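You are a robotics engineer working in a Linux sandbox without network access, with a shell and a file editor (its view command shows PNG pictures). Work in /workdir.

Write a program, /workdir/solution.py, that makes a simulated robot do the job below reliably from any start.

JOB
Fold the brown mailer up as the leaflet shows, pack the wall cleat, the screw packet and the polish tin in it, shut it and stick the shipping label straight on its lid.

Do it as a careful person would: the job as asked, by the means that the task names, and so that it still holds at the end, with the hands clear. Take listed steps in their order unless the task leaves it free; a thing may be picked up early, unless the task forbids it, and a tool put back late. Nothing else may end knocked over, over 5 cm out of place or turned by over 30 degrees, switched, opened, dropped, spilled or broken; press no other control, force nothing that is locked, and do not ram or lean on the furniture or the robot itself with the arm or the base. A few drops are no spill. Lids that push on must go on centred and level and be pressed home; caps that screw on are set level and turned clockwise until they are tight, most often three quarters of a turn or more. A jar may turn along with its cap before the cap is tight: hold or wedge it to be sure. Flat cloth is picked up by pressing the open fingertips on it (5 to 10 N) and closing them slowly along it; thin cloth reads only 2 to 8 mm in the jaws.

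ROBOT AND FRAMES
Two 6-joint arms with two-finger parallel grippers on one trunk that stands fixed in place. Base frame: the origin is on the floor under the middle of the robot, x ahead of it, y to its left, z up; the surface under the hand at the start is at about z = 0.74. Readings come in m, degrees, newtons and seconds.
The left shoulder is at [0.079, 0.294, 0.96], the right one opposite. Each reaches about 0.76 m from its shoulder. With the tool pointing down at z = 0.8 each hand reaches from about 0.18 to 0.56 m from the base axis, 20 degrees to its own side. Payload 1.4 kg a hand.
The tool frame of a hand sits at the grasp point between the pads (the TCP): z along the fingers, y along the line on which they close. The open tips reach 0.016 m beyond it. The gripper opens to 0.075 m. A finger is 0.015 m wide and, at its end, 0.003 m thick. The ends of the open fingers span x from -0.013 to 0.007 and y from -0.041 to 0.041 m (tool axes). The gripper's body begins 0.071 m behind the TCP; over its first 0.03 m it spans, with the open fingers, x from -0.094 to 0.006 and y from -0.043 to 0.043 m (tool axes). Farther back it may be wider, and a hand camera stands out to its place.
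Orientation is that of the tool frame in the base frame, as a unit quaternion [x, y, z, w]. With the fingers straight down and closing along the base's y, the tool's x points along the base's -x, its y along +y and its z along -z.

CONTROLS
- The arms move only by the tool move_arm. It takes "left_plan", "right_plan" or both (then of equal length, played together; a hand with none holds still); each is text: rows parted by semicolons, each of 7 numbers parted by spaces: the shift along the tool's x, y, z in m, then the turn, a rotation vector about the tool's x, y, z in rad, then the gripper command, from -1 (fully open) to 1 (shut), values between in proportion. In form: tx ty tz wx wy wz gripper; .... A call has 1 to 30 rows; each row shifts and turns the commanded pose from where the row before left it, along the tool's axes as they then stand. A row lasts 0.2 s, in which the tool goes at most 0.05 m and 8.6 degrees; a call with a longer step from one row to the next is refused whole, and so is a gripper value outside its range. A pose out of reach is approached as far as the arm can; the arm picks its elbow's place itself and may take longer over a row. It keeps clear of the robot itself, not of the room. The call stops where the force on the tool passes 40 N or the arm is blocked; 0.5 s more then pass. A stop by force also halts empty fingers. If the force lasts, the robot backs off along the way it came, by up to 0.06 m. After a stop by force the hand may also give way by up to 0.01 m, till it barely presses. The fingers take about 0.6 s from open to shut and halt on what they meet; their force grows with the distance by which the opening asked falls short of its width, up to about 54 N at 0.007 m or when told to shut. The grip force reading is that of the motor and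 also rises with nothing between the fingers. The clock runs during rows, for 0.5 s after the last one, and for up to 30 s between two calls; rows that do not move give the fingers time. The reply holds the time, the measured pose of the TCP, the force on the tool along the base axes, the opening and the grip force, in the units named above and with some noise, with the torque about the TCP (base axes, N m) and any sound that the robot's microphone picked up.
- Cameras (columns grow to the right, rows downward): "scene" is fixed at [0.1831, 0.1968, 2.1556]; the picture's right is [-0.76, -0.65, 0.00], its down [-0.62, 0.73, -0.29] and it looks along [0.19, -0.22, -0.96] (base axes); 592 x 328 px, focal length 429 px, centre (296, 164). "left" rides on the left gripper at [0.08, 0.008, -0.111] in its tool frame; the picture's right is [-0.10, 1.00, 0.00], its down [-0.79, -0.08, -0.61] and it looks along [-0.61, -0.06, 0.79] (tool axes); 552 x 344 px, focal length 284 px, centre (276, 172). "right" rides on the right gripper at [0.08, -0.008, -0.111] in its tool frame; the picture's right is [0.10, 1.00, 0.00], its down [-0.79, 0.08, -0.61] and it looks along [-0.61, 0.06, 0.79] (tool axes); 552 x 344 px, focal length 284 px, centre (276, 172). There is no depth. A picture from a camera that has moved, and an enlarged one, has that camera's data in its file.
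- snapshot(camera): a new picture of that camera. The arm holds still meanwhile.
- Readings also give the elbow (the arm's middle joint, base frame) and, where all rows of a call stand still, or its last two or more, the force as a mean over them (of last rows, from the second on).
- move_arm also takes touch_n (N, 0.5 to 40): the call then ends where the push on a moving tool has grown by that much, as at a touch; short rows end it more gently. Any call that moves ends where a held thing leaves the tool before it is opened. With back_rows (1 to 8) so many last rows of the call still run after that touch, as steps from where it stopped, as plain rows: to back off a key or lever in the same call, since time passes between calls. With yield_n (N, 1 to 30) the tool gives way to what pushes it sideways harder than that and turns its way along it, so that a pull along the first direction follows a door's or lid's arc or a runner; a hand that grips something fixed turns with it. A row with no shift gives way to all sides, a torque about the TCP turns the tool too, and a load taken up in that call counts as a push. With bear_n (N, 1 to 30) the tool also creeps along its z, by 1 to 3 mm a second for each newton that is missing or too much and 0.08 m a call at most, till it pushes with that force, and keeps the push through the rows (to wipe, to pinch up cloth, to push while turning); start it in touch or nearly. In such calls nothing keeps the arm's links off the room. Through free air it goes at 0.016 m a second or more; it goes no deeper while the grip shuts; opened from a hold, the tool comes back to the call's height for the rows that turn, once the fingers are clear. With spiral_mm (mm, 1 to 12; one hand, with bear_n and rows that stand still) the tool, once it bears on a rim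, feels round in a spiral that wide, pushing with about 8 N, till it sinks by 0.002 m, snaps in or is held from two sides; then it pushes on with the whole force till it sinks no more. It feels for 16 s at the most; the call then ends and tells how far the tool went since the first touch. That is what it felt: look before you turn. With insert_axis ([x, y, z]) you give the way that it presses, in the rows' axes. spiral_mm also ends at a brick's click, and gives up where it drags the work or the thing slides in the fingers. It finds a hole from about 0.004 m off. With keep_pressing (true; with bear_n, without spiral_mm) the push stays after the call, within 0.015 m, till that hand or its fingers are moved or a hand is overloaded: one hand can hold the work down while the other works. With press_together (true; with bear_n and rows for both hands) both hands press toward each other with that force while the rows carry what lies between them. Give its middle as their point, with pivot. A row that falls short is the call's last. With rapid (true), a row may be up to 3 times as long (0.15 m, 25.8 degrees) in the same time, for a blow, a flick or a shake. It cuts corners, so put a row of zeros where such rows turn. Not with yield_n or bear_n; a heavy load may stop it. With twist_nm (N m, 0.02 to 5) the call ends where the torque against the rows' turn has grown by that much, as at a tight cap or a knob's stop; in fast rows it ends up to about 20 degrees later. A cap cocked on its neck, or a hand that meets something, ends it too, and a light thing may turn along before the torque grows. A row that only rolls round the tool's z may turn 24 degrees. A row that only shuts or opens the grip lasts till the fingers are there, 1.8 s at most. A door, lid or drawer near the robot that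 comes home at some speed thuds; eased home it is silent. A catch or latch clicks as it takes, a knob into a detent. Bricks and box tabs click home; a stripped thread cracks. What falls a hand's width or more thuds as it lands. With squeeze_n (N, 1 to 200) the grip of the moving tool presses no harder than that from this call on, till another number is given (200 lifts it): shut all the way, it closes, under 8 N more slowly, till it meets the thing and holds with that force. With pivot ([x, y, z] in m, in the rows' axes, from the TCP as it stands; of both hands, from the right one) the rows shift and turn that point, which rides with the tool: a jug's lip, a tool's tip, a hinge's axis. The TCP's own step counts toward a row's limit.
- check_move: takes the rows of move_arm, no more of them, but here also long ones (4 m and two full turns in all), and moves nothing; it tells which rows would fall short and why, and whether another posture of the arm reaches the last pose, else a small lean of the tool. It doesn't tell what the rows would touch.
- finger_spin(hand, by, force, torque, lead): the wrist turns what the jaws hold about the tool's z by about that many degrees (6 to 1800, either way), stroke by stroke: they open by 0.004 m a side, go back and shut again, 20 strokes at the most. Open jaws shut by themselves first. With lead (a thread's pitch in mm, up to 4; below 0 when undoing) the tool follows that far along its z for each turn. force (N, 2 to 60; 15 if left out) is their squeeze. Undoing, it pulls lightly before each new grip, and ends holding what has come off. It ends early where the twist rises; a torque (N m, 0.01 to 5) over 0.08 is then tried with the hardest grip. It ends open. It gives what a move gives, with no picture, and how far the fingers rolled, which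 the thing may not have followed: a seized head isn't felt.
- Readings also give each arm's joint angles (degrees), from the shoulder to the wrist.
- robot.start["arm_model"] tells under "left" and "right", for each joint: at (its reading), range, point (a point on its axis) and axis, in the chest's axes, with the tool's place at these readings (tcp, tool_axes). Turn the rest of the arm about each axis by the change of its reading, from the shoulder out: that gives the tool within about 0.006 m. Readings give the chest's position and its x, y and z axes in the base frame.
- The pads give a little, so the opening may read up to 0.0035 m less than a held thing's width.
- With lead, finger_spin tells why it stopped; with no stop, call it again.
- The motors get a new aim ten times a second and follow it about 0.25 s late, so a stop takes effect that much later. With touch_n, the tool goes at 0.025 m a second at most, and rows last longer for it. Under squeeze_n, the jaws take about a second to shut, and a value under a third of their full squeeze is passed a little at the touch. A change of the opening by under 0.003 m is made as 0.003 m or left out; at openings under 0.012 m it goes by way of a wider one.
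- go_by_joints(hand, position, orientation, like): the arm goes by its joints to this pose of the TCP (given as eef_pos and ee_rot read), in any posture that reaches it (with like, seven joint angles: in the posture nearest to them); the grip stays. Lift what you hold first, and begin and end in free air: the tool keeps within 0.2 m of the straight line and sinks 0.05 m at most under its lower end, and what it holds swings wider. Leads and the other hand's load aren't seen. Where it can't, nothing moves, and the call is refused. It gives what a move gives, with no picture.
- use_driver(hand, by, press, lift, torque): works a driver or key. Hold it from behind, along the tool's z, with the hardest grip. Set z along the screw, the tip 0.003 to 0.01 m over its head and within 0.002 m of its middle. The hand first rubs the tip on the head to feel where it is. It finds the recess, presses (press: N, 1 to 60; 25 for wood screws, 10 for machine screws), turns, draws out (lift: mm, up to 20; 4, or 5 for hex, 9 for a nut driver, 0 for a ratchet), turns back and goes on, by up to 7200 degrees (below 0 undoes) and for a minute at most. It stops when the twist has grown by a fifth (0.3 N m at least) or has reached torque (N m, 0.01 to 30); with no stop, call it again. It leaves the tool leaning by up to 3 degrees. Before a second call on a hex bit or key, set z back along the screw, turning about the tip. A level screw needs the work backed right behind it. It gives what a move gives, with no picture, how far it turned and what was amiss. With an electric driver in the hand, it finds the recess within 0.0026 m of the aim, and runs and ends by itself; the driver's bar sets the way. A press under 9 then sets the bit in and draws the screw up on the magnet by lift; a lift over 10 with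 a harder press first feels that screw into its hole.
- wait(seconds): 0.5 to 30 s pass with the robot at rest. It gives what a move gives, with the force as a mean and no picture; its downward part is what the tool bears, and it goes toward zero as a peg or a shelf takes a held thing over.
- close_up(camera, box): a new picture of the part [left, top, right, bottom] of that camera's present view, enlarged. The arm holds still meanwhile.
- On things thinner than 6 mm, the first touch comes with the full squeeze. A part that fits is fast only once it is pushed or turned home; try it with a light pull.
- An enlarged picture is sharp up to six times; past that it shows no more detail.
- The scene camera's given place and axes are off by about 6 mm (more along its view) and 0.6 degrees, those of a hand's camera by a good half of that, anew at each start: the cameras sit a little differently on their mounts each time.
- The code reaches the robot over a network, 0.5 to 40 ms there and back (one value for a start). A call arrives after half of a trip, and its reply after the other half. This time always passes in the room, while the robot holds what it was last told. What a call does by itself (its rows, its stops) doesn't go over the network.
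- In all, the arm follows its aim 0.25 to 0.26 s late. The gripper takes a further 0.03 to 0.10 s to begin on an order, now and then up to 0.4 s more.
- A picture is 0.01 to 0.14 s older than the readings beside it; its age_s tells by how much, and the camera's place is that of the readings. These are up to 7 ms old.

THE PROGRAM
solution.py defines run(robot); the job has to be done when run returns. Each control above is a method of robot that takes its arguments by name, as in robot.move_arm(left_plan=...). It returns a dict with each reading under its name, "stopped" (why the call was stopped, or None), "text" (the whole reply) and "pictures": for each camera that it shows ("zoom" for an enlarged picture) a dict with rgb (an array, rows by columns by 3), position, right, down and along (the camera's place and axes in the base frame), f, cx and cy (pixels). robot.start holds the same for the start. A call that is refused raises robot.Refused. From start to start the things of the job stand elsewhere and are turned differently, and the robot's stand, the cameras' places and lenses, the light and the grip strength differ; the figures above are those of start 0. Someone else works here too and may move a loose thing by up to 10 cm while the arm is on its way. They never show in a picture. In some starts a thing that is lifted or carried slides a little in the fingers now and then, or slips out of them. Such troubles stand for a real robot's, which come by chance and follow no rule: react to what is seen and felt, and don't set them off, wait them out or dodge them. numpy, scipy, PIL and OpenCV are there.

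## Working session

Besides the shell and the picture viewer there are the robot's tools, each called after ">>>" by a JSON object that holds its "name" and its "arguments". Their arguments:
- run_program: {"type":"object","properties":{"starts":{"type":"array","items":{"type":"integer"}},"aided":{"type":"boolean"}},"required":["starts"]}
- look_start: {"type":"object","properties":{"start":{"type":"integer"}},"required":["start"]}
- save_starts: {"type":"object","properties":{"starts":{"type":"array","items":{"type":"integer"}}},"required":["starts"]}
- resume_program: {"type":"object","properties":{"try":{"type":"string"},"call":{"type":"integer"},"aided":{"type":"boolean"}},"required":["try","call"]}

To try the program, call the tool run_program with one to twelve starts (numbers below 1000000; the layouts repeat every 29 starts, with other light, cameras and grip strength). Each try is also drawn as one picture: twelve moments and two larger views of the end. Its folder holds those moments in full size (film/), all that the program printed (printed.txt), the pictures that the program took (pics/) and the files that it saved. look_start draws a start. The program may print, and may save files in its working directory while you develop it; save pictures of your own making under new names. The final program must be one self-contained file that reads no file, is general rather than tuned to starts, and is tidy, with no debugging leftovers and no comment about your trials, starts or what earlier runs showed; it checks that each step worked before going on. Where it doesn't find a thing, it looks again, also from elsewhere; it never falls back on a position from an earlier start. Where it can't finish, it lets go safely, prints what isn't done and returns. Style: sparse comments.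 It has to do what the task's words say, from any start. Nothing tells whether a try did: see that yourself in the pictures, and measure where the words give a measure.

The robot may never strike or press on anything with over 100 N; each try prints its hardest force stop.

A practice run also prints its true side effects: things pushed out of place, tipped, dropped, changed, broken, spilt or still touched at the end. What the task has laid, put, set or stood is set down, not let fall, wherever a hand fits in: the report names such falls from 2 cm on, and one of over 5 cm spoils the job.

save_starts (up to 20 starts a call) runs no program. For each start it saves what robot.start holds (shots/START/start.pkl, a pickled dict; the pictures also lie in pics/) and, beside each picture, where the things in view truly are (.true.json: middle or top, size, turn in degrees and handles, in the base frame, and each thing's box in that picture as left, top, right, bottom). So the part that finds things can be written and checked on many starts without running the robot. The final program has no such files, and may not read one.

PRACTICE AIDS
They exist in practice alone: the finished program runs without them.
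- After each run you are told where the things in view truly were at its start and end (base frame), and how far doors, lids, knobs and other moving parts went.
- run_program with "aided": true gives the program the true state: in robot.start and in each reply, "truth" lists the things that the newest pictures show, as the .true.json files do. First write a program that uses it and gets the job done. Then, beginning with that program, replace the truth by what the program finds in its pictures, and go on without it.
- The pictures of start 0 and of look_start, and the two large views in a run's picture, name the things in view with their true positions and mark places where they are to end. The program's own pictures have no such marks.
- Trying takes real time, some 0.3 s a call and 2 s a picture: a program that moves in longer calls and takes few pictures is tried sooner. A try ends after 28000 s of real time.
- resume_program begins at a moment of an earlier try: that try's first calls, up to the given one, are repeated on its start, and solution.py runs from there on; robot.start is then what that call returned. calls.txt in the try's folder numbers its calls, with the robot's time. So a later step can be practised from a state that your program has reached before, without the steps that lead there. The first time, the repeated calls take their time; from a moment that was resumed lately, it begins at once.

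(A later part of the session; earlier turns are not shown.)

```bash
cd /workdir && cat src/f_plan.py src/h_pack.py
```

```text
# ---------------------------------------------------------------- laying out the work

PIVOT = vec(0, 60, 0) * MM  # the flat blank turns about this point in the least room
CARRY_LEANS = (0, 10, 20, 30)
LEANS = {'wall cleat': (8, 16, 24), 'screw packet': (0, 8, 16, 24), 'polish tin': (12, 18)}


class Ground:
    """A map of how far each place on the table is from some outlines."""

    STEP, LOW = 3 * MM, vec(0, -0.8)

    def __init__(self, outlines):
        free = np.ones((500, 340), np.uint8)
        for outline in outlines:
            cv2.fillPoly(free, [np.round((outline[:, :2] - self.LOW) / self.STEP).astype(np.int32)], 0)
        self.map = (cv2.distanceTransform(free, cv2.DIST_L2, 5) - cv2.distanceTransform(1 - free, cv2.DIST_L2, 5)) * self.STEP

    def room(self, points):
        """The least distance of a set of points, or of each of several sets."""
        cells = (points[..., :2] - self.LOW) / self.STEP
        return map_coordinates(self.map, [cells[..., 1], cells[..., 0]], order=1, mode='nearest').min(-1, initial=1)


def footprint(name, place):
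    corners = apply(place, item_outline(name))
    return np.concatenate([np.linspace(a, b, 1 + int(norm(b - a) / 0.012), endpoint=False)
                           for a, b in zip(corners, np.roll(corners, -1, 0))])


def others(bench, name):
    return [footprint(other, place) for other, place in bench.items.items() if other != name]


def lying(mailer):
    return [corners for corners in mailer.corners().values() if corners[:, 2].min() < TABLE + THICK]


class Stations:
    """Where the mailer lies for each stage of the job."""

    def __init__(self, bench):
        feeder = apply(bench.label, flat(np.vstack([FEEDER, rectangle(LABEL)])))[:, 1].max()
        x = max(0.365, bench.front + 0.06)
        y = min(max(0, feeder + 0.275), bench.left - 0.355)
        self.flat = on_table(min(x, bench.back - 0.345), y, -90)
        self.folding = on_table(x, y, -90)
        self.last_wall = on_table(x + 0.01, max(y + 0.06, feeder + 0.375), -90)
        self.packing = on_table(x + 0.005, max(y - 0.04, feeder + 0.2, -0.11), -70)
        self.shutting = on_table(0.378, max(0, feeder + 0.28), -90)


def blank_route(bench, start, goal):
    """Places along which the flat blank gets to its goal with the most room."""
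    a, b = apply(start, PIVOT), apply(goal, PIVOT)
    shortest = wrap(heading(goal) - heading(start))
    best = (-np.inf, None)
    for angle, x, y, early in itertools.product({shortest, shortest - 360 * np.sign(shortest)}, (0, 0.03, 0.06),
                                                (0, -0.02, 0.02), (0, 0.5, 1)):
        if abs(angle) > 250:
            continue
        via = b + vec(x, y, 0)
        first = np.sign(angle) * min(abs(angle), 50) * early
        stages = [(a, 0), (via, first), (via, angle), (b, angle)]
        route = [start]
        for (p, u), (q, v) in zip(stages, stages[1:]):
            count = int(np.ceil(max(norm(q - p) / 0.02, abs(v - u) / 6)))
            route += [tool(turn(EZ, u + t * (v - u)) @ start[:3, :3], p + t * (q - p), PIVOT)
                      for t in np.linspace(0, 1, count + 1)[1:]]
        rims = [apply(place, RIM[::3]) for place in route[1:] or route]
        room = min(min(bench.clearance(rim, 0), rim[:, 0].min() - 0.11, bench.left + 0.01 - rim[:, 1].max()) for rim in rims)
        score = 10 * min(room, 0.02) - 0.5 * np.vstack(rims)[:, 1].max() - 0.001 * len(route)
        if score > best[0]:
            best = (score, route, room)
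    print('route', len(best[1]), round(best[2] * 1000))
    return best[1]


def leaning(yaw, lean):
    """Hand axes with the fingers leaning toward a heading, closing level and across it."""
    return turn(EZ, yaw) @ turn(EY, -lean) @ DOWN


def grasp_room(rig, name, T, mailer, ground):
    """How much room the left hand has to come down round an item (mm)."""
    jaw = ITEMS[name][0] * MM + 0.02
    points = rig.arm['left'].spheres(T, jaw)[0]
    crowd = 20 + (ground.room(points[points[:, 2] < TABLE + THICK + 4 * MM]) - 4 * MM) / MM
    return min(rig.ease('left', T, mailer, jaw), rig.ease('left', shifted(T, EZ * 0.07), mailer), 4 * crowd - 60)


def best_grasp(rig, name, place, mailer, leans):
    """The roomiest pose in which the left hand takes an item, with its lean; or None."""
    ground = Ground(others(rig.bench, name) + lying(mailer))
    yaws = range(-105, 106, 15) if name == 'polish tin' else (heading(place) + 90, heading(place) - 90)
    options = [(tool(leaning(yaw, lean), place[:3, 3]), lean) for yaw in yaws for lean in leans]
    rooms = [min(grasp_room(rig, name, T, mailer, ground), 60) - 0.2 * lean for T, lean in options]
    return options[int(np.argmax(rooms))] if max(rooms) > 12 else None


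def drag_path(rig, name, place, mailer):
    """The shortest way along which an item can slide to where the hand can take it: shifts, or None."""
    bench, step, half = rig.bench, 0.01, 30
    shifts = grid((-half * step,) * 2, ((half + 0.5) * step,) * 2, step, 0)
    feet = footprint(name, place) + shifts[:, :, None]
    room = np.min([Ground(others(bench, name) + lying(mailer)).room(feet), bench.left - feet[..., 1].max(-1),
                   feet[..., 0].min(-1) - bench.front], 0)
    least = min(room[half, half] - 2 * MM, 0.01)
    queue, seen = [(0, [(half, half)])], set()
    while queue:
        cost, cells = heapq.heappop(queue)
        here = cells[-1]
        if here in seen:
            continue
        seen.add(here)
        shift = shifts[here]
        if norm(shift) > 0.03 and room[here] > 0.015 and here[0] % 2 == here[1] % 2 == 0 and all(
                best_grasp(rig, name, shifted(place, shift - unit(shift) * lag), mailer, CARRY_LEANS) for lag in (0, 0.02)):
            return [shifts[cell] for cell in cells[:0:-2]][::-1]
        for move in itertools.product((-1, 0, 1), repeat=2):
            cell = (here[0] + move[0], here[1] + move[1])
            if cell not in seen and 0 <= min(cell) and max(cell) <= 2 * half and room[cell] > least:
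                heapq.heappush(queue, (cost + norm(move) * (1 + 200 * max(0.025 - room[cell], 0)), cells + [cell]))
    return None


class Staging:
    """Chooses how to get the items out of the blank's way, to places from where they can be packed."""

    def __init__(self, rig, mailer, route, stations):
        self.rig, self.mailer, self.box = rig, mailer, Mailer(stations.packing, FORMED)
        self.swept = Ground([corners for place in route for corners in lying(Mailer(place))])
        self.work = Ground(lying(Mailer(stations.flat)) + lying(Mailer(stations.folding)))

    def room(self, foot):
        return min(self.swept.room(foot) - 0.012, self.work.room(foot) - 0.026)

    def suits(self, name, place):
        return self.room(footprint(name, place)) > 0 and best_grasp(self.rig, name, place, self.box, LEANS[name])

    def spot(self, name, lean, before=np.inf):
        """The foremost free place along the table's left edge, or None."""
        bench = self.rig.bench
        ground, spots = Ground(others(bench, name) + lying(self.mailer)), []
        for x, y, yaw in itertools.product(np.arange(bench.front + 0.03, min(before, 0.62), 0.01),
                                           bench.left - np.arange(0.033, 0.3, 0.01), (0, -30, 30, -60)):
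            place = on_table(x, y, yaw + 90)
            foot = footprint(name, place)
            room = min(self.room(foot) - 0.005, ground.room(foot) - 0.014, bench.left - 0.005 - foot[:, 1].max(),
                       foot[:, 0].min() - bench.front - 0.003)
            if room > 0:
                spots.append((x - 0.5 * y + abs(yaw) / 1500 - 2 * min(room, 0.008), yaw, place))
        for _, yaw, place in sorted(spots, key=lambda spot: spot[0]):
            if (grasp_room(self.rig, name, tool(leaning(yaw, lean), place[:3, 3]), self.mailer, ground) > 20
                    and self.suits(name, place)):
                return place
        return None

    def next_move(self):
        """An item with the place to carry it to or the shifts to drag it by; None when nothing more helps."""
        rig, items = self.rig, self.rig.bench.items
        names = sorted(items, key=lambda name: items[name][0, 3])
        amiss = [name for name in names if not self.suits(name, items[name])]
        for name in amiss + [name for name in names if name not in amiss] * bool(amiss):
            grasp = best_grasp(rig, name, items[name], self.mailer, CARRY_LEANS)
            if grasp:
                goal = self.spot(name, grasp[1], np.inf if name in amiss else items[name][0, 3] - 0.025)
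            else:
                goal = drag_path(rig, name, items[name], self.mailer)
            if goal is not None:
                return name, goal
        return None


# ---------------------------------------------------------------- packing

SURE = 0.75  # how well a shape must fit for an item to count as found
BERTHS = {'wall cleat': (0, 36, 90, 21), 'screw packet': (-44, -14, 90, 0), 'polish tin': (38, -25, 0, 0)}


def settle(rig, hand, T, jaw, tolerance=2 * MM):
    """Brings the fingertips to T, making up for the joints' sag."""
    extra = np.zeros(3)
    for _ in range(3):
        rig.go(hand, (shifted(T, extra), jaw), step=0.015, rest=1)
        short = apply(T, TIP) - apply(rig.where(hand), TIP)
        if norm(short) < tolerance:
            break
        extra += 0.8 * short
    return extra


def travel(rig, hand, target, mailer, jaw=None):
    """Goes to a pose by the roomiest of a few ways."""
    arm, start = rig.arm[hand], rig.goal(hand)
    ways = [[target]] + [[shifted(pose(blend(start, target, t)[:3, :3], blend(start, target, 0.5)[:3, 3]), vec(x, arm.side * y, z)), target]
                         for z in (0, 0.06) for x, y in ((0, 0.05), (-0.05, 0.1), (-0.08, 0)) for t in (0.5, 0, 1)]
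    best = (-np.inf, None)
    for way in ways:
        least = min(rig.ease(hand, blend(a, b, t), mailer) for a, b in zip([start] + way, way) for t in (0.2, 0.4, 0.6, 0.8))
        if least > best[0]:
            best = (least, way)
        if least > 30:
            break
    print('travel', round(best[0]), len(best[1]))
    rig.go(hand, *[T if jaw is None else (T, jaw) for T in best[1]], step=0.03, rest=1)


def move_box(rig, mailer, place):
    side = Side(rig, mailer, 'right')
    grip_wall(side)
    slide(rig, mailer, place, 'right')
    let_go(side, 0.04, 0.085)
    side.go(parked('right'))


def drag(rig, name, place, shift):
    arm = rig.arm['left']
    top = place[:3, 3] + EZ * THICK
    reach = top - arm.base
    yaw = np.degrees(np.arctan2(reach[1], reach[0]))
    R = next((R for R in (leaning(yaw, lean) for lean in range(15, 56, 5)) if arm.room(tool(R, top)) > 20), None)
    T = tool(R, top)
    rig.go('left', (shifted(T, EZ * 0.06), 0), rest=1)
    tell(rig, 'over', ('left',))
    rig.go('left', shifted(T, EZ * 0.008), arm.pushing(T, -EZ * 6), step=0.012, rest=1)
    print(apply(rig.where('left'), TIP) * 1000, rig.force('left'))
    rig.go('left', arm.pushing(shifted(T, shift), -EZ * 6), step=0.01, rest=1)
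    print(apply(rig.where('left'), TIP) * 1000, rig.force('left'))
    rig.go('left', shifted(rig.where('left'), EZ * 0.06), step=0.015)


def pick(rig, name, place, mailer):
    arm, width = rig.arm['left'], ITEMS[name][0] * MM
    T, lean = best_grasp(rig, name, place, mailer)
    travel(rig, 'left', shifted(T, EZ * 0.07 + T[:3, 0] * 0.025), mailer, JAW)
    seen, fit = find_item(rig.look('left'), name)
    twist = 0 if name == 'polish tin' else wrap(heading(seen) - heading(place), 180)
    T = tool(turn(EZ, twist) @ T[:3, :3], seen[:3, 3] + EZ * MM)
    rig.go('left', (shifted(T, EZ * 0.025), width + 0.02), step=0.02, rest=1)
    rig.go('left', arm.pushing(T, -EZ * 4), step=0.008, rest=1)
    print(name, lean, 'low', (apply(rig.where('left'), TIP) - apply(T, TIP)) * 1000, rig.force('left'))
    rig.go('left', (rig.goal('left'), 0), rest=6, squeeze_n=30)
    print('held', rig.width('left') * 1000)
    rig.go('left', shifted(T, EZ * 0.01), shifted(T, EZ * 0.07), step=0.015)
    return lean


def put_in(rig, mailer, name, lean):
    x, y, yaw, tilt = BERTHS[name]
    level = mailer.place[:3, :3] @ leaning(90 - yaw, lean)
    R = turn(mailer.way(1, 0), tilt) @ level
    width = ITEMS[name][0]

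    def raised(z):
        return tool(R, mailer.at(x, y - z * np.tan(np.radians(tilt)), 3 + z + width / 2 * sind(tilt)))

    gate = tool(level, mailer.at(-250, -20, 120))
    travel(rig, 'left', gate, mailer)
    rig.go('left', shifted(raised(105), mailer.way(-70, -10) * MM), raised(95), step=0.03, rest=1)
    tell(rig, 'above', ('left',))
    extra = settle(rig, 'left', raised(28), 0)
    rig.go('left', shifted(raised(0), extra), step=0.008, rest=1)
    print('down', tipat(rig, mailer, 'left'), rig.force('left'), extra * 1000)
    rig.go('left', (shifted(raised(1), extra), (width + 6 + tilt / 4) * MM), rest=3, squeeze_n=200)
    tell(rig, 'open', ('left',))
    rig.go('left', shifted(raised(25), extra), step=0.01)
    rig.go('left', raised(95), shifted(raised(105), mailer.way(-70, -10) * MM), gate, step=0.03)
```

```bash
cd /workdir && cat src/g_fold.py
```

```text
# ---------------------------------------------------------------- folding

SETTING = 9  # seconds that a crease is held for it to keep most of its fold


class Side:
    """One hand's view of the mailer, in mm: u points from the middle to the hand's side, y to the lid, z up."""

    def __init__(self, rig, mailer, hand):
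        self.rig, self.mailer, self.hand, self.s = rig, mailer, hand, -SIDE[hand]

    def at(self, u, y, z, panel='floor'):
        return self.mailer.at(self.s * u, y, z, panel)

    def facing(self, inward=0, away=0, yaw=0):
        """Hand axes: the fingers point inward and away by these angles; at yaw 0 they close along u."""
        R = turn(EY, self.s * inward) @ turn(EX, away) @ turn(EZ, self.s * yaw) @ axes(-EZ, -EY)
        return self.mailer.place[:3, :3] @ R

    def tip(self, R, u, y, z, out=0):
        """The pose with the fingertips' middle, or the point out mm toward the outer finger, at a place."""
        return tool(R, self.at(u, y, z), TIP + EY * SIDE[self.hand] * out * MM)

    def go(self, *path, **options):
        self.rig.go(self.hand, *path, **options)


def hold_down(side, R, u, y, z=2, force=16):
    rig, hand = side.rig, side.hand
    side.go((side.tip(R, u, y + 12, 105 + z), 0), side.tip(R, u, y + 8, 40 + z), rest=1)
    T = side.tip(R, u, y, z)
    side.go(side.tip(R, u, y, 12 + z), T, step=0.012, rest=1)
    asked = force - 5
    for _ in range(3):
        side.go(rig.arm[hand].pushing(T, -EZ * asked), step=0.004, rest=2)
        missing = force + 2 - rig.force(hand)[2]
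        if abs(missing) < 3:
            break
        asked += 0.7 * missing
    dbg('held', side)


class Flap:
    """A panel that lies flat, worked by one hand's outer finger. r is measured outward from its hinge."""

    def __init__(self, side, hinge, out, length, away=0):
        self.side, self.hinge, self.out, self.length, self.away = side, vec(*hinge), vec(*out), length, away

    def finger(self, r, z, lean, jaw, push=(0, 0)):
        side = self.side
        if self.out[0]:
            R, offset = side.facing(lean, self.away), jaw / 2
        else:
            R, offset = side.facing(10, lean, 88), -jaw / 2
        T = side.tip(R, *(self.hinge + r * self.out), z, offset)
        force = side.mailer.way(*(-push[0] * self.out * (side.s, 1)), push[1])
        return side.rig.arm[side.hand].pushing(T, force), jaw * MM

    def catch(self):
        """Lifts the free edge with the finger's pad, far enough for it to stay off the table."""
        side, rig, L = self.side, self.side.rig, self.length
        side.go(self.finger(L + 7, 40, 12, 60), rest=1)
        low = -8 + self.away / 6
        side.go(self.finger(L + 7, 4, 12, 60), self.finger(L + 7, low, 12, 60), step=0.012, rest=1)
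        dbg('down', side)
        side.go(self.finger(L, low, 12, 60, (8, 0)), step=0.01)
        side.go(self.finger(L, low + 12, 12, 60, (8, 0)), step=0.001)
        dbg('edge', side)
        side.go(*[self.finger(L * cosd(a), L * sind(a) - 4, 12, np.interp(a, (30, 60), (60, 36)),
                              (np.interp(a, (10, 50), (8, 4)), 0)) for a in range(10, 71, 10)], step=0.006)
        dbg('lifted', side)
        side.go(self.finger(L - 5, L - 5, 12, 50), self.finger(L + 12, 45, 12, 60), self.finger(L + 8, 4, 12, 60),
                step=0.015, rest=1)
        dbg('out', side)

    def sweep(self, start, end, grasp=15):
        """Carries the lifted edge on round the hinge."""
        path = []
        for a in np.linspace(start, end, 13):
            lean, jaw = np.interp(a, (20, 80), (12, 36)), np.interp(a, (30, 70), (60, 34))
            slope = max(a, 90 - lean)
            r, z = self.length * vec(cosd(a), sind(a)) - grasp * vec(cosd(slope), sind(slope))
            down = max(a - 80, 0)
            path.append(self.finger(r, max(z, 4), lean, jaw, 4 * vec(cosd(down), -sind(down))))
        self.side.go(*path, step=0.008, rest=1)
        dbg('swept', self.side)

    def flatten(self):
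        r = 22 - self.length
        self.side.go(self.finger(r, 16, 36, 34, (1, -5)), self.finger(r, 9, 36, 34, (0, -12)), step=0.008, rest=2)
        dbg('flat', self.side)
        self.side.go(self.finger(r + 3, 22, 36, 34))

    def leave(self):
        r = 22 - self.length
        self.side.go(self.finger(r + 20, 55, 36, 34), self.finger(r + 55, 90, 25, 34), step=0.02)
        dbg('free', self.side)


def lift_off(side):
    """Takes a holding finger off the floor, away from the front wall."""
    T = side.rig.where(side.hand)
    side.go(*[shifted(T, side.mailer.way(0, y, z) * MM) for y, z in ((0, 10), (12, 20), (14, 60), (10, 110))],
            step=0.015)
    side.go(parked(side.hand))


def withdraw(rig, *hands):
    rig.move({hand: [shifted(rig.goal(hand), EZ * 0.07), parked(hand)] for hand in hands})


def crease_back_ear(rig, mailer, hand):
    side, other = Side(rig, mailer, hand), Side(rig, mailer, OTHER[hand])
    hold_down(other, other.facing(8, 5), 42, 96)
    ear = Flap(side, (100.4, 96), (1, 0), 61)
    ear.catch()
    ear.sweep(20, 140)
    ear.flatten()
    ear.leave()
    withdraw(rig, *HANDS)


def on_ear(side, wall, pitch, spot, dz=0):
    """The pose that holds the standing back ear at a spot (mm along the wall, mm off it)."""
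    y, z = turn(EZ, wall)[:2, :2] @ spot
    return side.tip(side.facing(0, pitch), 100, 65.6 + y, 1.5 + z + dz)


def pinch_ear(side, wall, spot, pitch=0):
    side.go((on_ear(side, wall, pitch, spot, 55), 0.035), rest=1)
    side.go(on_ear(side, wall, pitch, spot), step=0.02, rest=1)
    side.go((on_ear(side, wall, pitch, spot), 0), rest=4)


def swing_back_wall(side, taken, start, end, spot):
    side.go(*[on_ear(side, a, a - taken, spot, -2.5 * min(1, (a - taken) / 20))
              for a in np.linspace(start, end, 7)[1:]], step=0.008, rest=1)


def let_go(side, jaw=0.025, back=0.07):
    T = side.rig.goal(side.hand)
    side.go((T, jaw), rest=2)
    side.go(shifted(T, -T[:3, 2] * back), step=0.025)


def slide(rig, mailer, place, *hands):
    shift = place @ inv(mailer.place)
    rig.move({hand: [shift @ rig.goal(hand)] for hand in hands}, step=0.012, swing=3, rest=1)
    mailer.place = place


def crease_back_wall(rig, mailer, place):
    """Also draws the blank to a place while both hands hold it."""
    right, left = Side(rig, mailer, 'right'), Side(rig, mailer, 'left')
    pinch_ear(right, 0, (11, 40))
    swing_back_wall(right, 0, 0, 48, (11, 40))
    pinch_ear(left, 48, (30, 38))
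    slide(rig, mailer, place, *HANDS)
    let_go(right)
    right.go(parked('right'))
    swing_back_wall(left, 48, 48, 94, (30, 38))
    rig.pause(SETTING)
    dbg('94', left)
    swing_back_wall(left, 48, 94, 50, (30, 38))
    let_go(left)
    left.go(parked('left'))


def crease_front_wall(rig, mailer):
    side, other = Side(rig, mailer, 'right'), Side(rig, mailer, 'left')
    hold_down(other, other.facing(14, -10, 78), 35, 38, force=21)
    wall = Flap(side, (28, -65.6), (0, -1), 68.7)
    wall.catch()
    wall.sweep(20, 147)
    rig.pause(SETTING)
    dbg('set', side)
    wall.leave()
    withdraw(rig, *HANDS)


def crease_front_ear(rig, mailer, hand):
    side, other = Side(rig, mailer, hand), Side(rig, mailer, OTHER[hand])
    hold_down(other, other.facing(4, 2), 50, -55)
    frame = mailer.folded({'front': 89}).frames()['front']
    R = frame[:3, :3] @ turn(EZ, side.s * 20) @ axes(EY, side.s * EX)

    def jaws(u, far, near, y=-103, push=(0, 0)):
        T = tool(R, apply(frame, vec(side.s * u, y, (far + near) / 2) * MM))
        return rig.arm[hand].pushing(T, frame[:3, :3] @ vec(side.s * push[0], 0, push[1])), (far - near) * MM

    side.go(jaws(150, -22, -42, -150), rest=1)
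    side.go(jaws(150, -22, -42), step=0.02, rest=1)
    dbg('behind', side)
    side.go(jaws(151, 12, -20, push=(0, 2)), jaws(139, 28, -18, push=(-1.5, 1)), jaws(120, 38, -14, push=(-2.5, 0)), step=0.008, rest=1)
    dbg('90', side)
    side.go(jaws(102, 42, -5, push=(-2.5, 0)), jaws(88, 38, 0, push=(-2, 0)), jaws(80, 28, 0, push=(-1.5, 0)), jaws(72, 20, 0), step=0.008, rest=1)
    dbg('150', side)
    side.go(jaws(72, 4, 4), rest=5, squeeze_n=18)
    dbg('shut', side)
    side.go(jaws(72, 22, 0), rest=1, squeeze_n=200)
    dbg('open', side)
    side.go(jaws(76, 34, 0, -120), jaws(84, 36, -2, -145), jaws(100, 40, -10, -165), step=0.012)
    dbg('free', side)
    side.go(parked(hand))
    lift_off(other)


def roll_side_wall(rig, mailer, hand):
    side, other = Side(rig, mailer, hand), Side(rig, mailer, OTHER[hand])
    level = rig.goal(other.hand)

    def far(u, z, lean, away, jaw=0, push=(0, 0)):
        T = side.tip(side.facing(lean, away), u, -8, z, -jaw / 2)
        return rig.arm[hand].pushing(T, mailer.way(side.s * push[0], 0, push[1])), jaw * MM

    def spot(outer, inner, d=50):
        half = (outer + inner) / 2
        return (vec(103.3, 1.5) + 69.1 * vec(cosd(outer), sind(outer)) + 6.7 * vec(cosd(half), sind(half))
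                + d * vec(cosd(inner), sind(inner)) + 4 * vec(sind(inner), -cosd(inner)))

    side.go(far(262, 90, 32, 10))
    side.go(far(262, 10, 32, 10), step=0.02)
    other.go(about(other.at(103, 0, 0), mailer.way(0, other.s), 7) @ level, swing=2, rest=1)
    dbg('tilted', side)
    side.go(far(232, 10, 32, 10), step=0.01, rest=1)
    dbg('under', side)
    other.go(level, swing=2, rest=1)

    def rolled(outer, inner, d, lean, away, jaw, force=2):
        return far(*spot(outer, inner, d), lean, away, jaw, force * vec(-sind(inner), min(cosd(inner), 0)))

    side.go(far(218, 28, 32, 12, push=(-1, 0)), rolled(35, 60, 48, 32, 16, 20), rolled(55, 80, 42, 32, 20, 40),
            rolled(75, 102, 38, 28, 25, 60), rolled(92, 125, 38, 22, 27, 72), step=0.008, rest=1)
    dbg('90', side)
    side.go(rolled(92, 150, 38, 16, 27, 72, 3), rolled(92, 170, 38, 13, 27, 72, 3), step=0.008, rest=1)
    dbg('168', side)
    side.go(rolled(90, 190, 38, 10, 27, 66, 4), rolled(90, 210, 42, 5, 27, 58, 4), rolled(90, 228, 50, 0, 27, 52, 4),
            step=0.008, rest=1)
    dbg('228', side)
    side.go(far(75, 26, 0, 27, 42), far(88, 24, 0, 27, 22), step=0.008, rest=1)
    dbg('250', side)
    side.go(far(100, 23, 0, 27, 0), rest=5)
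    dbg('shut', side)
    side.go(far(100, 23, 0, 27, 0), rest=1, squeeze_n=12)
    side.go(far(100, 12, 0, 27, 0), step=0.002, rest=1)
    dbg('drag', side)
    side.go(shifted(rig.where(hand), EZ * MM), rest=2, squeeze_n=200)
    dbg('hold', side)


def astride(side, panel, u, y, far, near, lean, push=(0, 0)):
    """Pose and jaw width for fingers that lie along a standing panel, far and near mm inside of its outer face."""
    frame = side.mailer.frames()[panel]
    down = 1 if panel == 'front' else -1
    R = frame[:3, :3] @ turn(EZ, side.s * down * lean) @ axes(down * EY, side.s * EX)
    T = tool(R, apply(frame, vec(side.s * u, y, (far + near) / 2) * MM))
    return side.rig.arm[side.hand].pushing(T, frame[:3, :3] @ vec(side.s * push[0], 0, push[1])), (far - near) * MM


def crease_wing(rig, mailer, hand):
    side, other = Side(rig, mailer, hand), Side(rig, mailer, OTHER[hand])
    other.go(astride(other, 'lid', 120, 335, 24, -21, 50))
    other.go(astride(other, 'lid', 55, 280, 24, -21, 50), step=0.02, rest=1)
    other.go(astride(other, 'lid', 55, 280, 1.5, 1.5, 50), rest=4)
    dbg('held', other)

    def jaws(u, far, near, y=205, push=(0, 0)):
        return astride(side, 'lid', u, y, far, near, 60, push)

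    side.go(jaws(190, -15, -35, 240))
    side.go(jaws(140, -15, -35), step=0.02, rest=1)
    dbg('behind', side)
    side.go(jaws(141, 12, -20, push=(0, 2)), jaws(131, 28, -18, push=(-1.5, 1)), jaws(112, 38, -14, push=(-2.5, 0)), step=0.008, rest=1)
    dbg('90', side)
    side.go(jaws(94, 42, -6, push=(-3, 0)), jaws(80, 38, -2, push=(-2.5, 0)), jaws(72, 28, -2, push=(-1.5, 0)), jaws(62, 20, -2), step=0.008, rest=1)
    dbg('150', side)
    side.go(jaws(62, 4, 4), rest=8, squeeze_n=25)
    dbg('shut', side)
    side.go(jaws(62, 24, -4), rest=1, squeeze_n=200)
    side.go(jaws(80, 42, -6), jaws(105, 48, -8, 215), jaws(160, 48, -8, 245), step=0.012)
    dbg('free', side)
    side.go(parked(hand))
    let_go(other, 0.04, 0.085)
    other.go(parked(other.hand))


def grip_wall(side):
    R = side.facing(0, 27)
    side.go((side.tip(R, 100, -40, 110), 0.04))
    side.go(side.tip(R, 100, -8, 35), step=0.02, rest=1)
    side.go((side.tip(R, 100, -8, 35), 0), rest=4)
```

```bash
cd /workdir && cat src/i_shut.py src/j_label.py src/x1.py src/x_dev.py tools/build.py tools/lib.py tools/stage.py
```

```text
# ---------------------------------------------------------------- shutting

def grip_front(side):
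    R = side.facing(40, 0, 88)
    side.go((side.tip(R, 130, -75, 130), 0.04), side.tip(R, 85, -66, 95))
    side.go(side.tip(R, 50, -65.6, 45), step=0.02, rest=1)
    side.go((side.tip(R, 50, -65.6, 45), 0), rest=4)


def crease_tuck(rig, mailer):
    """Holds the tuck and swings the lid back under it, which folds it further than the wrist could."""
    side, other = Side(rig, mailer, 'right'), Side(rig, mailer, 'left')
    grip_front(other)
    anchor = rig.goal('left')

    def pinch(lid, tuck, u=12, y=287, jaw=0):
        bent = Side(rig, mailer.folded({'lid': lid, 'tuck': tuck}), 'right')
        return astride(bent, 'tuck', u, y, 1.5 + jaw / 2, 1.5 - jaw / 2, 35)

    def bend(*stages):
        pushes = [mailer.way(0, cosd(lid), sind(lid)) * force for lid, _, force in stages]
        rig.move({'right': [rig.arm['right'].pushing(pinch(*stage[:2])[0], push) for stage, push in zip(stages, pushes)],
                  'left': [rig.arm['left'].pushing(anchor, -push) for push in pushes]}, step=0.01, swing=5, rest=1)
        dbl(stages[-1], side, other)

    side.go(pinch(0, 0, 55, 342, 45))
    side.go(pinch(0, 0, jaw=45), step=0.02, rest=1)
    side.go(pinch(0, 0), rest=4)
    bend((-5, 25, 0), (-12, 55, 1.5), (-22, 85, 2.5))
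    bend((-35, 105, 3), (-45, 125, 3.5))
    bend((-52, 135, 4), (-57, 140, 4))
    rig.pause(SETTING)
    bend((-45, 127, 2), (-30, 110, 1), (-15, 95, 0), (-3, 84, -0.5))
    rig.pause(4)
    side.go(pinch(-3, 84, jaw=22), rest=2)
    side.go(pinch(-3, 84, 55, 342, 22), step=0.02)
    let_go(other, 0.035, 0.07)
    rig.move({hand: [parked(hand)] for hand in HANDS})


def shut_lid(rig, mailer):
    """The left hand brings the lid down from behind; the right one blocks the box, then keeps the tuck in."""
    left, right = Side(rig, mailer, 'left'), Side(rig, mailer, 'right')
    extra = {hand: np.zeros(3) for hand in HANDS}
    held = {}

    def on_lid(lid, force, r=88):
        R = left.facing(np.interp(lid, (-20, 50), (32, 36)), np.interp(lid, (-20, 50), (8, -8)), 88)
        T = tool(R, mailer.folded({'lid': lid}).at(-10, 134.5 + r, -3, 'lid'))
        return T, mailer.way(0, -cosd(lid), -sind(lid)) * force

    def in_front(y, z, force=0, u=0):
        return right.tip(right.facing(3, 44, 88), u, y, z), mailer.way(0, force)

    def follow(**paths):
        """Plays the paths, then makes up for what the soft wrists give."""
        for _ in range(3):
            rig.move({hand: [shifted(rig.arm[hand].pushing(*stage), extra[hand]) for stage in path]
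                      for hand, path in paths.items()}, step=0.008, rest=2)
            held.update({hand: path[-1] for hand, path in paths.items()})
            off = {hand: apply(T, TIP) - apply(rig.where(hand), TIP) for hand, (T, _) in held.items()}
            print('   ', [mailer.place[:3, :3].T @ v * 1000 for v in off.values()])
            if max(map(norm, off.values())) < 4 * MM:
                break
            for hand in held:
                extra[hand] += 0.8 * off[hand]
            paths = {hand: [stage] for hand, stage in held.items()}
        dbl('', right, left, extra)

    start = on_lid(-40, 0, 100)[0]
    rig.move({'left': [(shifted(start, mailer.way(-140, -20, 40) * MM), 0), shifted(start, EZ * 0.02), start],
              'right': [(in_front(-90, 130, u=160)[0], 0), in_front(-88, 90)[0], in_front(-77, 50, u=-8)[0]]}, rest=1)
    follow(left=[on_lid(-20, 0, 105), on_lid(0, 1, 105), on_lid(20, 1.5, 100), on_lid(35, 2, 94), on_lid(52, 2.5)],
           right=[in_front(-70, 47, 0, -8), in_front(-70, 47, 0.5, -8), in_front(-70, 47, 1.5, -8)])
    rig.pause(5)
    follow(right=[in_front(-80, 58), in_front(-95, 85), in_front(-95, 120), in_front(-72, 158)])
    follow(right=[in_front(-60, 135), in_front(-48, 112, 3)])
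    follow(left=[on_lid(63, 3)], right=[in_front(-54, 92, 3)])
    follow(left=[on_lid(76, 3)], right=[in_front(-62, 85, 1.5)])
    right.go(in_front(-85, 105, u=45)[0], step=0.012)
    left.go(*[shifted(rig.arm['left'].pushing(*on_lid(*stage)), extra['left']) for stage in ((83, 4), (92, 8))], step=0.006)
    withdraw(rig, 'right')
    rig.pause(SETTING)
    dbl('', right, left, extra)
    withdraw(rig, 'left')


# ---------------------------------------------------------------- labelling

LABEL_SPOT = pose(None, vec(20, 0, 69.5) * MM)
FOLD, DEPTH = -16.7, 15  # where the label's free end bends, and how much of it the jaws take (mm)


def on_label(frame, grip, slope, y, z, off=0):
    """The pose with the fingers sloping down toward a label's far end, their tips off mm above a place."""
    roll, lean = grip
    R = frame[:3, :3] @ turn(EX, 90 - slope) @ turn(EY, lean) @ turn(EZ, roll) @ axes(-EZ, -EY)
    return tool(R, apply(frame, vec(np.clip(0.8 * lean, -28, 28), y + off * sind(slope), z + off * cosd(slope)) * MM))


def lifting(label, grip, slope):
    """Poses and jaw widths with which the lower finger lifts the label's free end until the jaws hold it."""
    wide = (DEPTH * sind(slope) + 10) / max(cosd(slope), 0.3) + 2
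    wide, path = min(wide, 72), []
    for angle, jaw, off in [(0, wide, -12), (0, wide, 0)] + [
            (slope * t, np.interp(t, (0.4, 1), (wide, 12)), 2.5) for t in np.linspace(0.125, 1, 8)] + [
            (slope, jaw, 2) for jaw in (8, 4, 0)]:
        y, z = vec(FOLD, 0) + (50 + FOLD) * vec(-cosd(angle), sind(angle)) + DEPTH * vec(cosd(slope), -sind(slope))
        path.append((on_label(label, grip, slope, y, z, off + jaw / 2), jaw * MM))
    return path


def bowed(frame, grip, slope, share):
    """The pose that holds the label with its far end down, from flat (0) to just touching (1)."""
    low = vec(50 - FOLD, 0) + (50 + FOLD - DEPTH) * vec(cosd(slope), sind(slope))
    angle = np.interp(share, (0, 1), (np.degrees(np.arctan2(low[1], low[0])) + 2, slope + 6 * cosd(slope)))
    reach = np.interp(share, (0, 0.5, 1), (norm(low), 0.3 * norm(low) + 0.7 * (100 - DEPTH), 100 - DEPTH))
    return on_label(frame, grip, slope, 50 - reach * cosd(angle), reach * sind(angle))
def lab(rig,tag,cams=('scene',)):
    r=rig.robot
    for c in cams: rig.look(c)
    for k,v in rig.robot.truth.items():
        if k=='shipping label' and v['call']>=rig.robot.n-len(cams)+1: print('    ',r.n,tag,*[v[a] for a in ('centre','yaw','tilt','foot_top_z')],*[r.truth['brown mailer'][a] for a in('centre','yaw') if 'brown mailer' in r.truth])
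def run(robot):
    rig,st=restore(robot); m=st['m']
    m=relook(rig,m.folded({'lid':91,'back':91}))
    rig.go('right',shifted(parked('right'),vec(-0.04,0.15,0.03)))
    L=on_table(0.49,-0.328,-81); L[2,3]=0.815
    box=lambda L:apply(L,vec((-60,-60,0),(60,60,0),(60,-60,0),(-60,60,0))*MM)
    v=rig.zoom(box(L),0.01)
    L,share=fit_label([v],L,vec(.01,.01,1e-4,1e-4,1e-4,.1),spans=(14,8,4,2,1.5))
    F=L
    def say(tag,cam='right'):
        print(rig.width('right')*1000,rig.force('right'),apply(inv(F),apply(rig.where('right'),TIP))*1000,end=' ')
        lab(rig,tag,(cam,))
    grip,slope=(90,-20),75
    path=lifting(L,grip,slope)
    print([round(rig.ease('right',T,None,j)) for T,j in path])
    rig.go('right',(shifted(path[0][0],EZ*0.1),path[0][1]),shifted(path[0][0],EZ*0.02),rest=1)
    extra=settle(rig,'right',*path[0],1.5*MM); say('ready')
    path=[(shifted(T,extra),j) for T,j in path]
    for a,b in ((1,3),(3,6),(6,10),(10,12),(12,13)):
        rig.go('right',*path[a:b],step=0.003,rest=2); say(b)
    rig.go('right',*[shifted(bowed(L,grip,slope,t),extra) for t in (0.25,0.5,0.75,1)],step=0.004,rest=1); say('peeled')
    rig.go('right',shifted(rig.goal('right'),EZ*0.06),step=0.015,rest=1); say('up')
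    save('lab1',rig,m=m,L=L)
    F=P=m.place@LABEL_SPOT; slope=55
    T=bowed(P,grip,slope,1)
    rig.go('right',shifted(T,EZ*0.06),step=0.025,rest=1)
    extra=settle(rig,'right',shifted(T,EZ*0.012),0,1*MM); say('hover','scene')
    for t in (1,0.5,0):
        rig.go('right',*[shifted(bowed(P,grip,slope,u),extra) for u in (min(t+0.25,1),t)],step=0.004,rest=1); say(t,'scene')
    rig.zoom(box(P),0.06)
    rig.go('right',(rig.goal('right'),0.008),rest=3); say('open','scene')
    for y,z in ((-42,13),(-56,10),(-70,20)):
        rig.go('right',shifted(on_label(P,grip,slope,y,z),extra),step=0.004,rest=1); say('out','scene')
    withdraw(rig,'right'); rig.zoom(box(P),0.06)

# ---- dev harness
import pickle, base64, traceback
np.set_printoptions(precision=1, suppress=True, linewidth=200)
class Counter:
    def __init__(s, robot, n=0): s._r = robot; s.n = n; s.start = robot.start; s.Refused = robot.Refused; s.truth = {}; s.views = []
    def __getattr__(s, name):
        f = getattr(s._r, name)
        def g(**kw):
            s.n += 1
            r = f(**kw)
            for t in r.get('truth', []) or []:
                s.truth[t['name']] = t; t['call'] = s.n
            for l in r['text'].split('\n'):
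                if any(w in l for w in ('sound', 'click', 'thud', 'heard', 'crack')): print('  [%d] %s' % (s.n, l))
            return r
        return g
def save(name, rig, **more):
    r = rig.robot
    st = dict(aim=rig.aim, grip=rig.grip, reply={k: v for k, v in rig.reply.items() if k not in ('pictures', 'arm_model')}, arm={h: vars(a) for h, a in rig.arm.items()},
              scene={k: v for k, v in vars(rig.scene).items() if k in ('camera', 'f', 'centre', 'given', 'T', 'size')})
    st['extra'] = {k: v for k, v in vars(rig).items() if k not in ('robot', 'aim', 'grip', 'reply', 'arm', 'scene')}
    st['extra']['bench'] = rig.bench and vars(rig.bench)
    more = {k: (('M', vars(v)) if isinstance(v, Mailer) else v) for k, v in more.items()}
    pickle.dump((r.n, st, more), open('ck_%s.pkl' % name, 'wb'))
    print('CK', name, r.n, 't', rig.reply['time_s'])
def restore(robot):
    n, st, more = pickle.loads(base64.b64decode(STATE))
    rig = mk(Rig, dict(aim=st['aim'], grip=st['grip'], reply=st['reply'], arm={h: mk(Arm, a) for h, a in st['arm'].items()}, scene=mk(View, st['scene']), **st['extra']))
    more = {k: (mk(Mailer, v[1]) if isinstance(v, tuple) and isinstance(v[0], str) and v[0] == 'M' else v) for k, v in more.items()}
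    rig.robot = Counter(robot, n) if robot else None
    rig.bench = mk(Bench, rig.bench) if getattr(rig, 'bench', None) else None
    if not hasattr(rig,'gain'): rig.gain=dict.fromkeys(('scene','left','right'))
    return rig, more
def mk(c, d):
    o = c.__new__(c); vars(o).update(d); return o
SHORT = lambda n: n.replace('brown mailer ', '').replace('left ', 'L').replace('right ', 'R').replace(' wall', '').replace('wall ', '').replace('lid wing', 'wing').replace(' flap', '')
def tell(rig, tag='', cams=('scene',), pts=None):
    r = rig.robot; n0 = r.n
    for c in cams:
        if c == 'scene' and pts is not None: rig.zoom(pts)
        else: rig.look(c)
    T = {k: t for k, t in r.truth.items() if t['call'] > n0}
    m = T.get('brown mailer')
    print('[%d] %s' % (r.n, tag), m and (m['centre'], m['yaw'], m['tilt']), ' '.join('%s=%.0f' % (SHORT(k), t['now']) for k, t in sorted(T.items()) if 'now' in t and abs(t['now']) > 0.7))
def tipat(rig, m, h, point=TIP):
    return apply(inv(m.place), apply(rig.where(h), point)) * 1000
def relook(rig, m, free=()):
    v = rig.zoom(rim_points(m))
    m2, n = refit([v], m, free, spans=(20, 12, 6, 3, 2))
    t = rig.robot.truth.get('brown mailer')
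    print('  refit', m2.place[:2, 3] * 1000, round(heading(m2.place), 1), n, {k: round(m2.angles[k]) for k in free}, t and (t['centre'], t['yaw']))
    return m2
SHOW = None
def dbg(tag, side, cam=None):
    if SHOW is not None and tag.split()[0] not in SHOW: return
    rig, h = side.rig, side.hand
    p = tipat(rig, side.mailer, h) * (side.s, 1, 1)
    print(tag, h[0], p, rig.force(h), 'w%.1f' % (rig.width(h) * 1000), end=' ')
    tell(rig, '', cams=(cam or h,))
LOG=[]
_play=Rig.play
def _logged(self,tracks,**o):
    try: _play(self,tracks,**o)
    finally:
        LOG.append((self.robot.n,{h:self.aim[h].copy() for h in HANDS},{k:v for k,v in self.reply.items() if k not in('pictures','arm_model','truth')},o))
        pickle.dump(LOG,open('log.pkl','wb'))
Rig.play=_logged
def pitch(s):
    z=s.mailer.place[:3,:3].T@s.rig.where(s.hand)[:3,2]
    return np.degrees(np.arctan2(z[1],-z[2]))
def angles(rig, cams=('scene', 'left', 'right'), want=('lid', 'tuck')):
    r = rig.robot; n0 = r.n
    for c in cams:
        rig.look(c)
        T = {SHORT(k): t for k, t in r.truth.items() if t['call'] > n0}
        if all(w in T for w in want): break
    m = T.get('brown mailer')
    return '[%d] %s %s' % (r.n, m and (m['centre'], m['yaw'], m['tilt']), ' '.join('%s=%.0f' % (k, T[k]['now']) for k in want if k in T))
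def dbl(tag, side, other, extra=None):
    rig = side.rig
    print(tag, tipat(rig, side.mailer, 'right'), tipat(rig, side.mailer, 'left'), *[side.mailer.place[:3, :3].T @ extra[h] * 1000 for h in HANDS[::-1] if extra], angles(rig))
import sys,glob,base64,os
os.chdir('/workdir')
src=''.join(open(f).read() for f in sorted(glob.glob('src/[a-w]_*.py')))+open('src/x_dev.py').read()
if len(sys.argv)>2:
    b=open(sys.argv[2],'rb').read(); src+='STATE=%r\n'%base64.b64encode(b).decode()
    import pickletools
    for op,arg,_ in pickletools.genops(b):
        if op.name.startswith('BININT'): print('resume call',arg); break
src+=open(sys.argv[1]).read()
compile(src,'solution.py','exec'); open('solution.py','w').write(src)
import glob,pickle,json,sys,os
sys.path.insert(0,'/workdir/tools')
for _f in sorted(glob.glob('/workdir/src/[a-w]_*.py'))+['/workdir/src/x_dev.py']:
    exec(compile(open(_f).read(),_f,'exec'))
from mont import mont
def shot(n): return pickle.load(open('/workdir/shots/%d/start.pkl'%n,'rb'))
def truth(n): return {t['name']:t for t in json.load(open(sorted(glob.glob('/workdir/shots/%d/pics/*scene*.true.json'%n))[0]))['things']}
def loadck(f):
    global STATE
    STATE=base64.b64encode(open(f,'rb').read()); return restore(None)
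def loadpic(f):
    j=json.load(open(f.replace('.png','.json'))); j['rgb']=cv2.imread(f)[...,::-1].copy(); return j

# ---- offline collision model
def _seg(a,b,n): return np.linspace(np.array(a,float),np.array(b,float),n)
def _finger():
    P=[]
    for z in list(np.arange(16,-20,-4.0))+list(np.arange(-20,-65,-7.0)):
        xm=np.interp(-z,[-16,-8,0,12,24,35,42,49,54,64],[-6,-12,-22,-34,-46,-58,-68,-82,-94,-94]); t=np.interp(-z,[-16,55],[2.5,20])
        for x in np.linspace(xm,6,max(2,int((6-xm)/10)+1)):
            P+= [(x,0,z),(x,t,z)]
    return np.array(P)
FING=_finger()
BODY=np.array([(x,y,z) for x in np.linspace(-94,6,8) for y in np.linspace(-45,45,7) for z in (-64,-80,-95)]
  +[(-44+30*cosd(a),30*sind(a),z) for a in range(0,360,30) for z in (-105,-125,-145)]
  +[(80+a,b,-111+c) for a in (-15,15) for b in (-21,0,21) for c in (-15,15)]+[(x,y,-111) for x in range(-10,80,12) for y in (-6,6)],float)
def hand_pts(T,w,fingers=True):
    F=[FING*(1,s,1)+(0,s*w*500,0) for s in (-1,1)]
    if fingers=='only': return apply(T,np.vstack(F)*MM)
    if not fingers: F=[f[f[:,2]<-20] for f in F]
    return apply(T,np.vstack(F+[BODY])*MM)
def arm_balls(arm,T):
    q,_=arm.inverse(arm.to_read(T)); _,(s,e,p,w),R4=arm.chain(q)
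    C=np.vstack([_seg(e,p,7),_seg(p,w,3),w+R4[:,2]*0.04,w+R4[:,2]*0.075,w-R4[:,2]*0.02]); return C,np.r_[[0.035]*7,[0.038]*3,0.033,0.033,0.03]
def poly_dist(o,p):
    a,b=o,np.roll(o,-1,0); d=b-a
    t=np.clip(((p[:,None]-a)*d).sum(-1)/(d*d).sum(-1),0,1)
    return np.linalg.norm(p[:,None]-a-t[...,None]*d,axis=-1).min(1)*~inside(o,p)
def panel_gaps(m,P,r=0,names=None):
    fr=m.frames(); out={}
    for n in names or NAMES:
        q=apply(inv(fr[n]),P); out[n]=float((np.hypot(poly_dist(PANELS[n][3],q[:,:2]),q[:,2]-CARD/2)-CARD/2-r).min())*1000
    return out
def body_gap(P,r=0): return float((np.maximum(P[:,0]-0.162,P[:,2]-0.862)-r).min())*1000
def report(arm,T,w,m=None,skip=(),fingers=True):
    H=hand_pts(T,w,fingers); C,r=arm_balls(arm,T)
    o=dict(room=arm.room(arm.to_read(T)),table=min((hand_pts(T,w,False)[:,2]-TABLE).min(),(C[:,2]-r-TABLE).min())*1000,body=min(body_gap(H),body_gap(C[5:],r[5:])))
    if m is not None:
        names=[n for n in NAMES if n not in skip]
        g=panel_gaps(m,H,names=names); g2=panel_gaps(m,C,r,names=names); g={k:min(g[k],g2[k]) for k in g}
        k=min(g,key=g.get); o[k]=g[k]
    return o
def fmt(o): return ' '.join('%s=%.0f'%kv for kv in o.items())
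def arms_gap(arms,Ts,ws):
    S=[]
    for h in HANDS:
        H=hand_pts(Ts[h],ws[h]); C,r=arm_balls(arms[h],Ts[h]); S.append((np.vstack([H,C]),np.r_[np.zeros(len(H)),r]))
    from scipy.spatial.distance import cdist
    return float((cdist(S[0][0],S[1][0])-S[0][1][:,None]-S[1][1]).min())*1000
def draw(m,hands,eye,at,arms=None,f=700,size=(460,360),label=''):
    """hands: list of (hand,T,w); eye, at in mailer mm"""
    eye,at=m.at(*eye),m.at(*at); z=unit(at-eye); x=unit(np.cross(z,EZ if abs(z[2])<0.99 else m.way(0,1))); C=inv(pose(np.c_[x,np.cross(z,x),z],eye))
    im=np.full((size[1],size[0],3),(90,120,80),np.uint8); zb=np.full(im.shape[:2],0.0)
    U,V=np.meshgrid((np.arange(size[0])-size[0]/2)/f,(np.arange(size[1])-size[1]/2)/f)
    def face(P,col):
        q=apply(C,P); n=np.cross(q[1]-q[0],q[2]-q[0])
        for k in range(3,len(q)):
            if norm(n)<1e-9: n=np.cross(q[1]-q[0],q[k]-q[0])
        if norm(n)<1e-12 or q[:,2].min()<0.02: return
        n=unit(n); px=np.round((q[:,:2]/q[:,2:]*f+np.array(size)/2)*16).astype(np.int32)
        mk=np.zeros(im.shape[:2],np.uint8); cv2.fillPoly(mk,[px],1,shift=4); cv2.polylines(mk,[px],True,2,shift=4)
        iz=(n[0]*U+n[1]*V+n[2])/(n@q[0]+1e-12); iz=np.clip(iz,1/q[:,2].max(),1/q[:,2].min()); ok=(mk>0)&(iz>zb-1e-4); zb[ok]=iz[ok]
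        im[ok]=np.array(col)*(0.6+0.4*abs(n@unit((0.3,-0.5,-0.8)))); im[ok&(mk==2)]=np.array(col)*0.45
    def prism(T,A,B,col):
        A,B=apply(T,np.array(A,float)),apply(T,np.array(B,float)); face(A,col); face(B,col)
        for i in range(len(A)): face(np.array([A[i-1],A[i],B[i]]),col); face(np.array([A[i-1],B[i],B[i-1]]),col)
    def box(T,lo,hi,col): prism(T,*[[vec(x,y,z)*MM for x,y in ((lo[0],lo[1]),(hi[0],lo[1]),(hi[0],hi[1]),(lo[0],hi[1]))] for z in (lo[2],hi[2])],col)
    for n,T in m.frames().items():
        o=PANELS[n][3]
        for zz,col in ((0,(110,150,200)),(CARD,(130,190,235))): face(apply(T,np.c_[o,np.full(len(o),zz)]),col)
    for h,T,w in hands:
        col=(200,120,120) if h=='left' else (120,120,210)
        ol=[(6,16),(-6,16),(-22,0),(-58,-35),(-94,-54),(-94,-64),(6,-64)]
        for s in (-1,1): prism(T,[vec(x,s*w*500,z)*MM for x,z in ol],[vec(x,s*(w*500+2.5+(16-z)*17.5/71),z)*MM for x,z in ol],col)
        box(T,(-94,-45,-95),(6,45,-64),col); box(T,(-70,-26,-190),(-18,26,-95),col); box(T,(66,-14,-125),(94,14,-97),(60,60,60)); box(T,(-18,-4,-115),(66,4,-107),(60,60,60))
    cv2.putText(im,label,(3,size[1]-5),cv2.FONT_HERSHEY_SIMPLEX,0.4,(255,255,255),1)
    return im
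ARMS={h:Arm(h,shot(16)) for h in HANDS}

class Dry(Rig):
    """offline rig: prints least room and gaps per call"""
    def __init__(s,m=None,skip=(),quiet=False):
        s.arm={h:Arm(h,shot(16)) for h in HANDS}; s.aim={h:parked(h) for h in HANDS}; s.grip=dict.fromkeys(HANDS,-1.0); s.m=m; s.skip=skip; s.n=0; s.worst={}; s.quiet=quiet; s.shots=[]; s.bench=None
    def read(s,h): return s.aim[h]
    def force(s,h): return vec(0,0,18)
    def width(s,h): return (1-s.grip[h])/2*JAW
    def play(s,tracks,**o):
        W={}
        for k in range(max(map(len,tracks.values()))):
            ws={h:s.width(h) for h in HANDS}
            for h,t in tracks.items():
                s.aim[h]=t[k][0]; ws[h]=(1-t[k][1])/2*JAW
            r={}
            for h in tracks:
                r.update({h[0]+':'+a:b for a,b in report(s.arm[h],s.aim[h],ws[h],s.m,s.skip,fingers=False).items()})
            r['arms']=arms_gap(s.arm,s.aim,ws)
            for a,b in r.items(): W[a]=min(W.get(a,1e9),b); s.worst[a]=min(s.worst.get(a,1e9),b)
        s.n+=1; s.shots.append([(h,s.aim[h].copy(),s.width(h)) for h in HANDS])
        bad={a:b for a,b in W.items() if b<(8 if 'room' in a else 20)}
        if bad and not s.quiet: print(' ',s.n,fmt(bad))
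def dbg(*a,**k): pass
def dbl(*a,**k): pass
Dry.pause=lambda s,t:None
Dry.where=lambda s,h:s.goal(h)
def layout(n):
    s=shot(n); t=truth(n); p=s['pictures']['scene']; b=Bench([View(p,balance(p['rgb']))])
    for k in [n]+[k for k in map(int,os.listdir('/workdir/shots')) if k%29==n%29]:
        l=truth(k).get('shipping label')
        if l: break
    b.label=pose(turn(EZ,l['yaw']),l['centre']); m=t['brown mailer']
    b.items={k:on_table(*t[k]['centre'][:2],t[k]['yaw']+90*(t[k]['size'][0]>t[k]['size'][1])) for k in ITEMS if k in t}
    return b,Mailer(on_table(*m['centre'][:2],m['yaw'])),b.items
exec(open('/workdir/tools/lib.py').read())
import time
ims=[]
for n in map(int,sys.argv[1:] or range(29)):
    t0=time.time()
    b,m,items=layout(n); rig=Dry(); rig.bench=b; S=Stations(b); print(n,end=' ')
    route=blank_route(b,m.place,S.flat)
    G=Staging(rig,m,route,S)
    im=np.full((200,290,3),255,np.uint8); P=lambda p:np.int32(np.c_[(0.52-p[:,1])/0.004,(0.88-p[:,0])/0.004])
    cv2.fillPoly(im,[P(vec((b.front,b.left),(b.front,b.right),(b.back,b.right),(b.back,b.left)))],(150,190,150))
    for p in route+[S.folding]:
        for c in Mailer(p).corners().values(): cv2.fillPoly(im,[P(c)],(190,210,230))
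    for p,col in ((m.place,(100,100,100)),(S.flat,(0,90,160))):
        for c in Mailer(p).corners().values(): cv2.polylines(im,[P(c)],True,col)
    cv2.fillPoly(im,[P(apply(b.label,flat(FEEDER)))],(60,60,60))
    C={'wall cleat':(0,120,255),'screw packet':(255,0,0),'polish tin':(0,0,255)}
    for k,p in items.items(): cv2.polylines(im,[P(footprint(k,p))],True,C[k])
    log=[]
    for rnd in range(12):
        r=G.next_move()
        if r is None: break
        k,g=r
        if isinstance(g,list):
            cv2.polylines(im,[P(items[k][:3,3]+np.array([g[0]*0]+g))],False,C[k]); log.append(k[-3:]+':drag%d'%(norm(g[-1])*1000)); items[k]=shifted(items[k],g[-1])
        else: items[k]=g; log.append(k[-3:]+':move')
    for k,p in items.items(): cv2.fillPoly(im,[P(footprint(k,p))],C[k])
    print('  ',*log,*['BAD '+k for k in items if not G.suits(k,items[k])],'%.0fs'%(time.time()-t0)); ims.append(im)
mont(ims,5,'v/a.png',1,[str(i) for i in sys.argv[1:] or range(29)])
```

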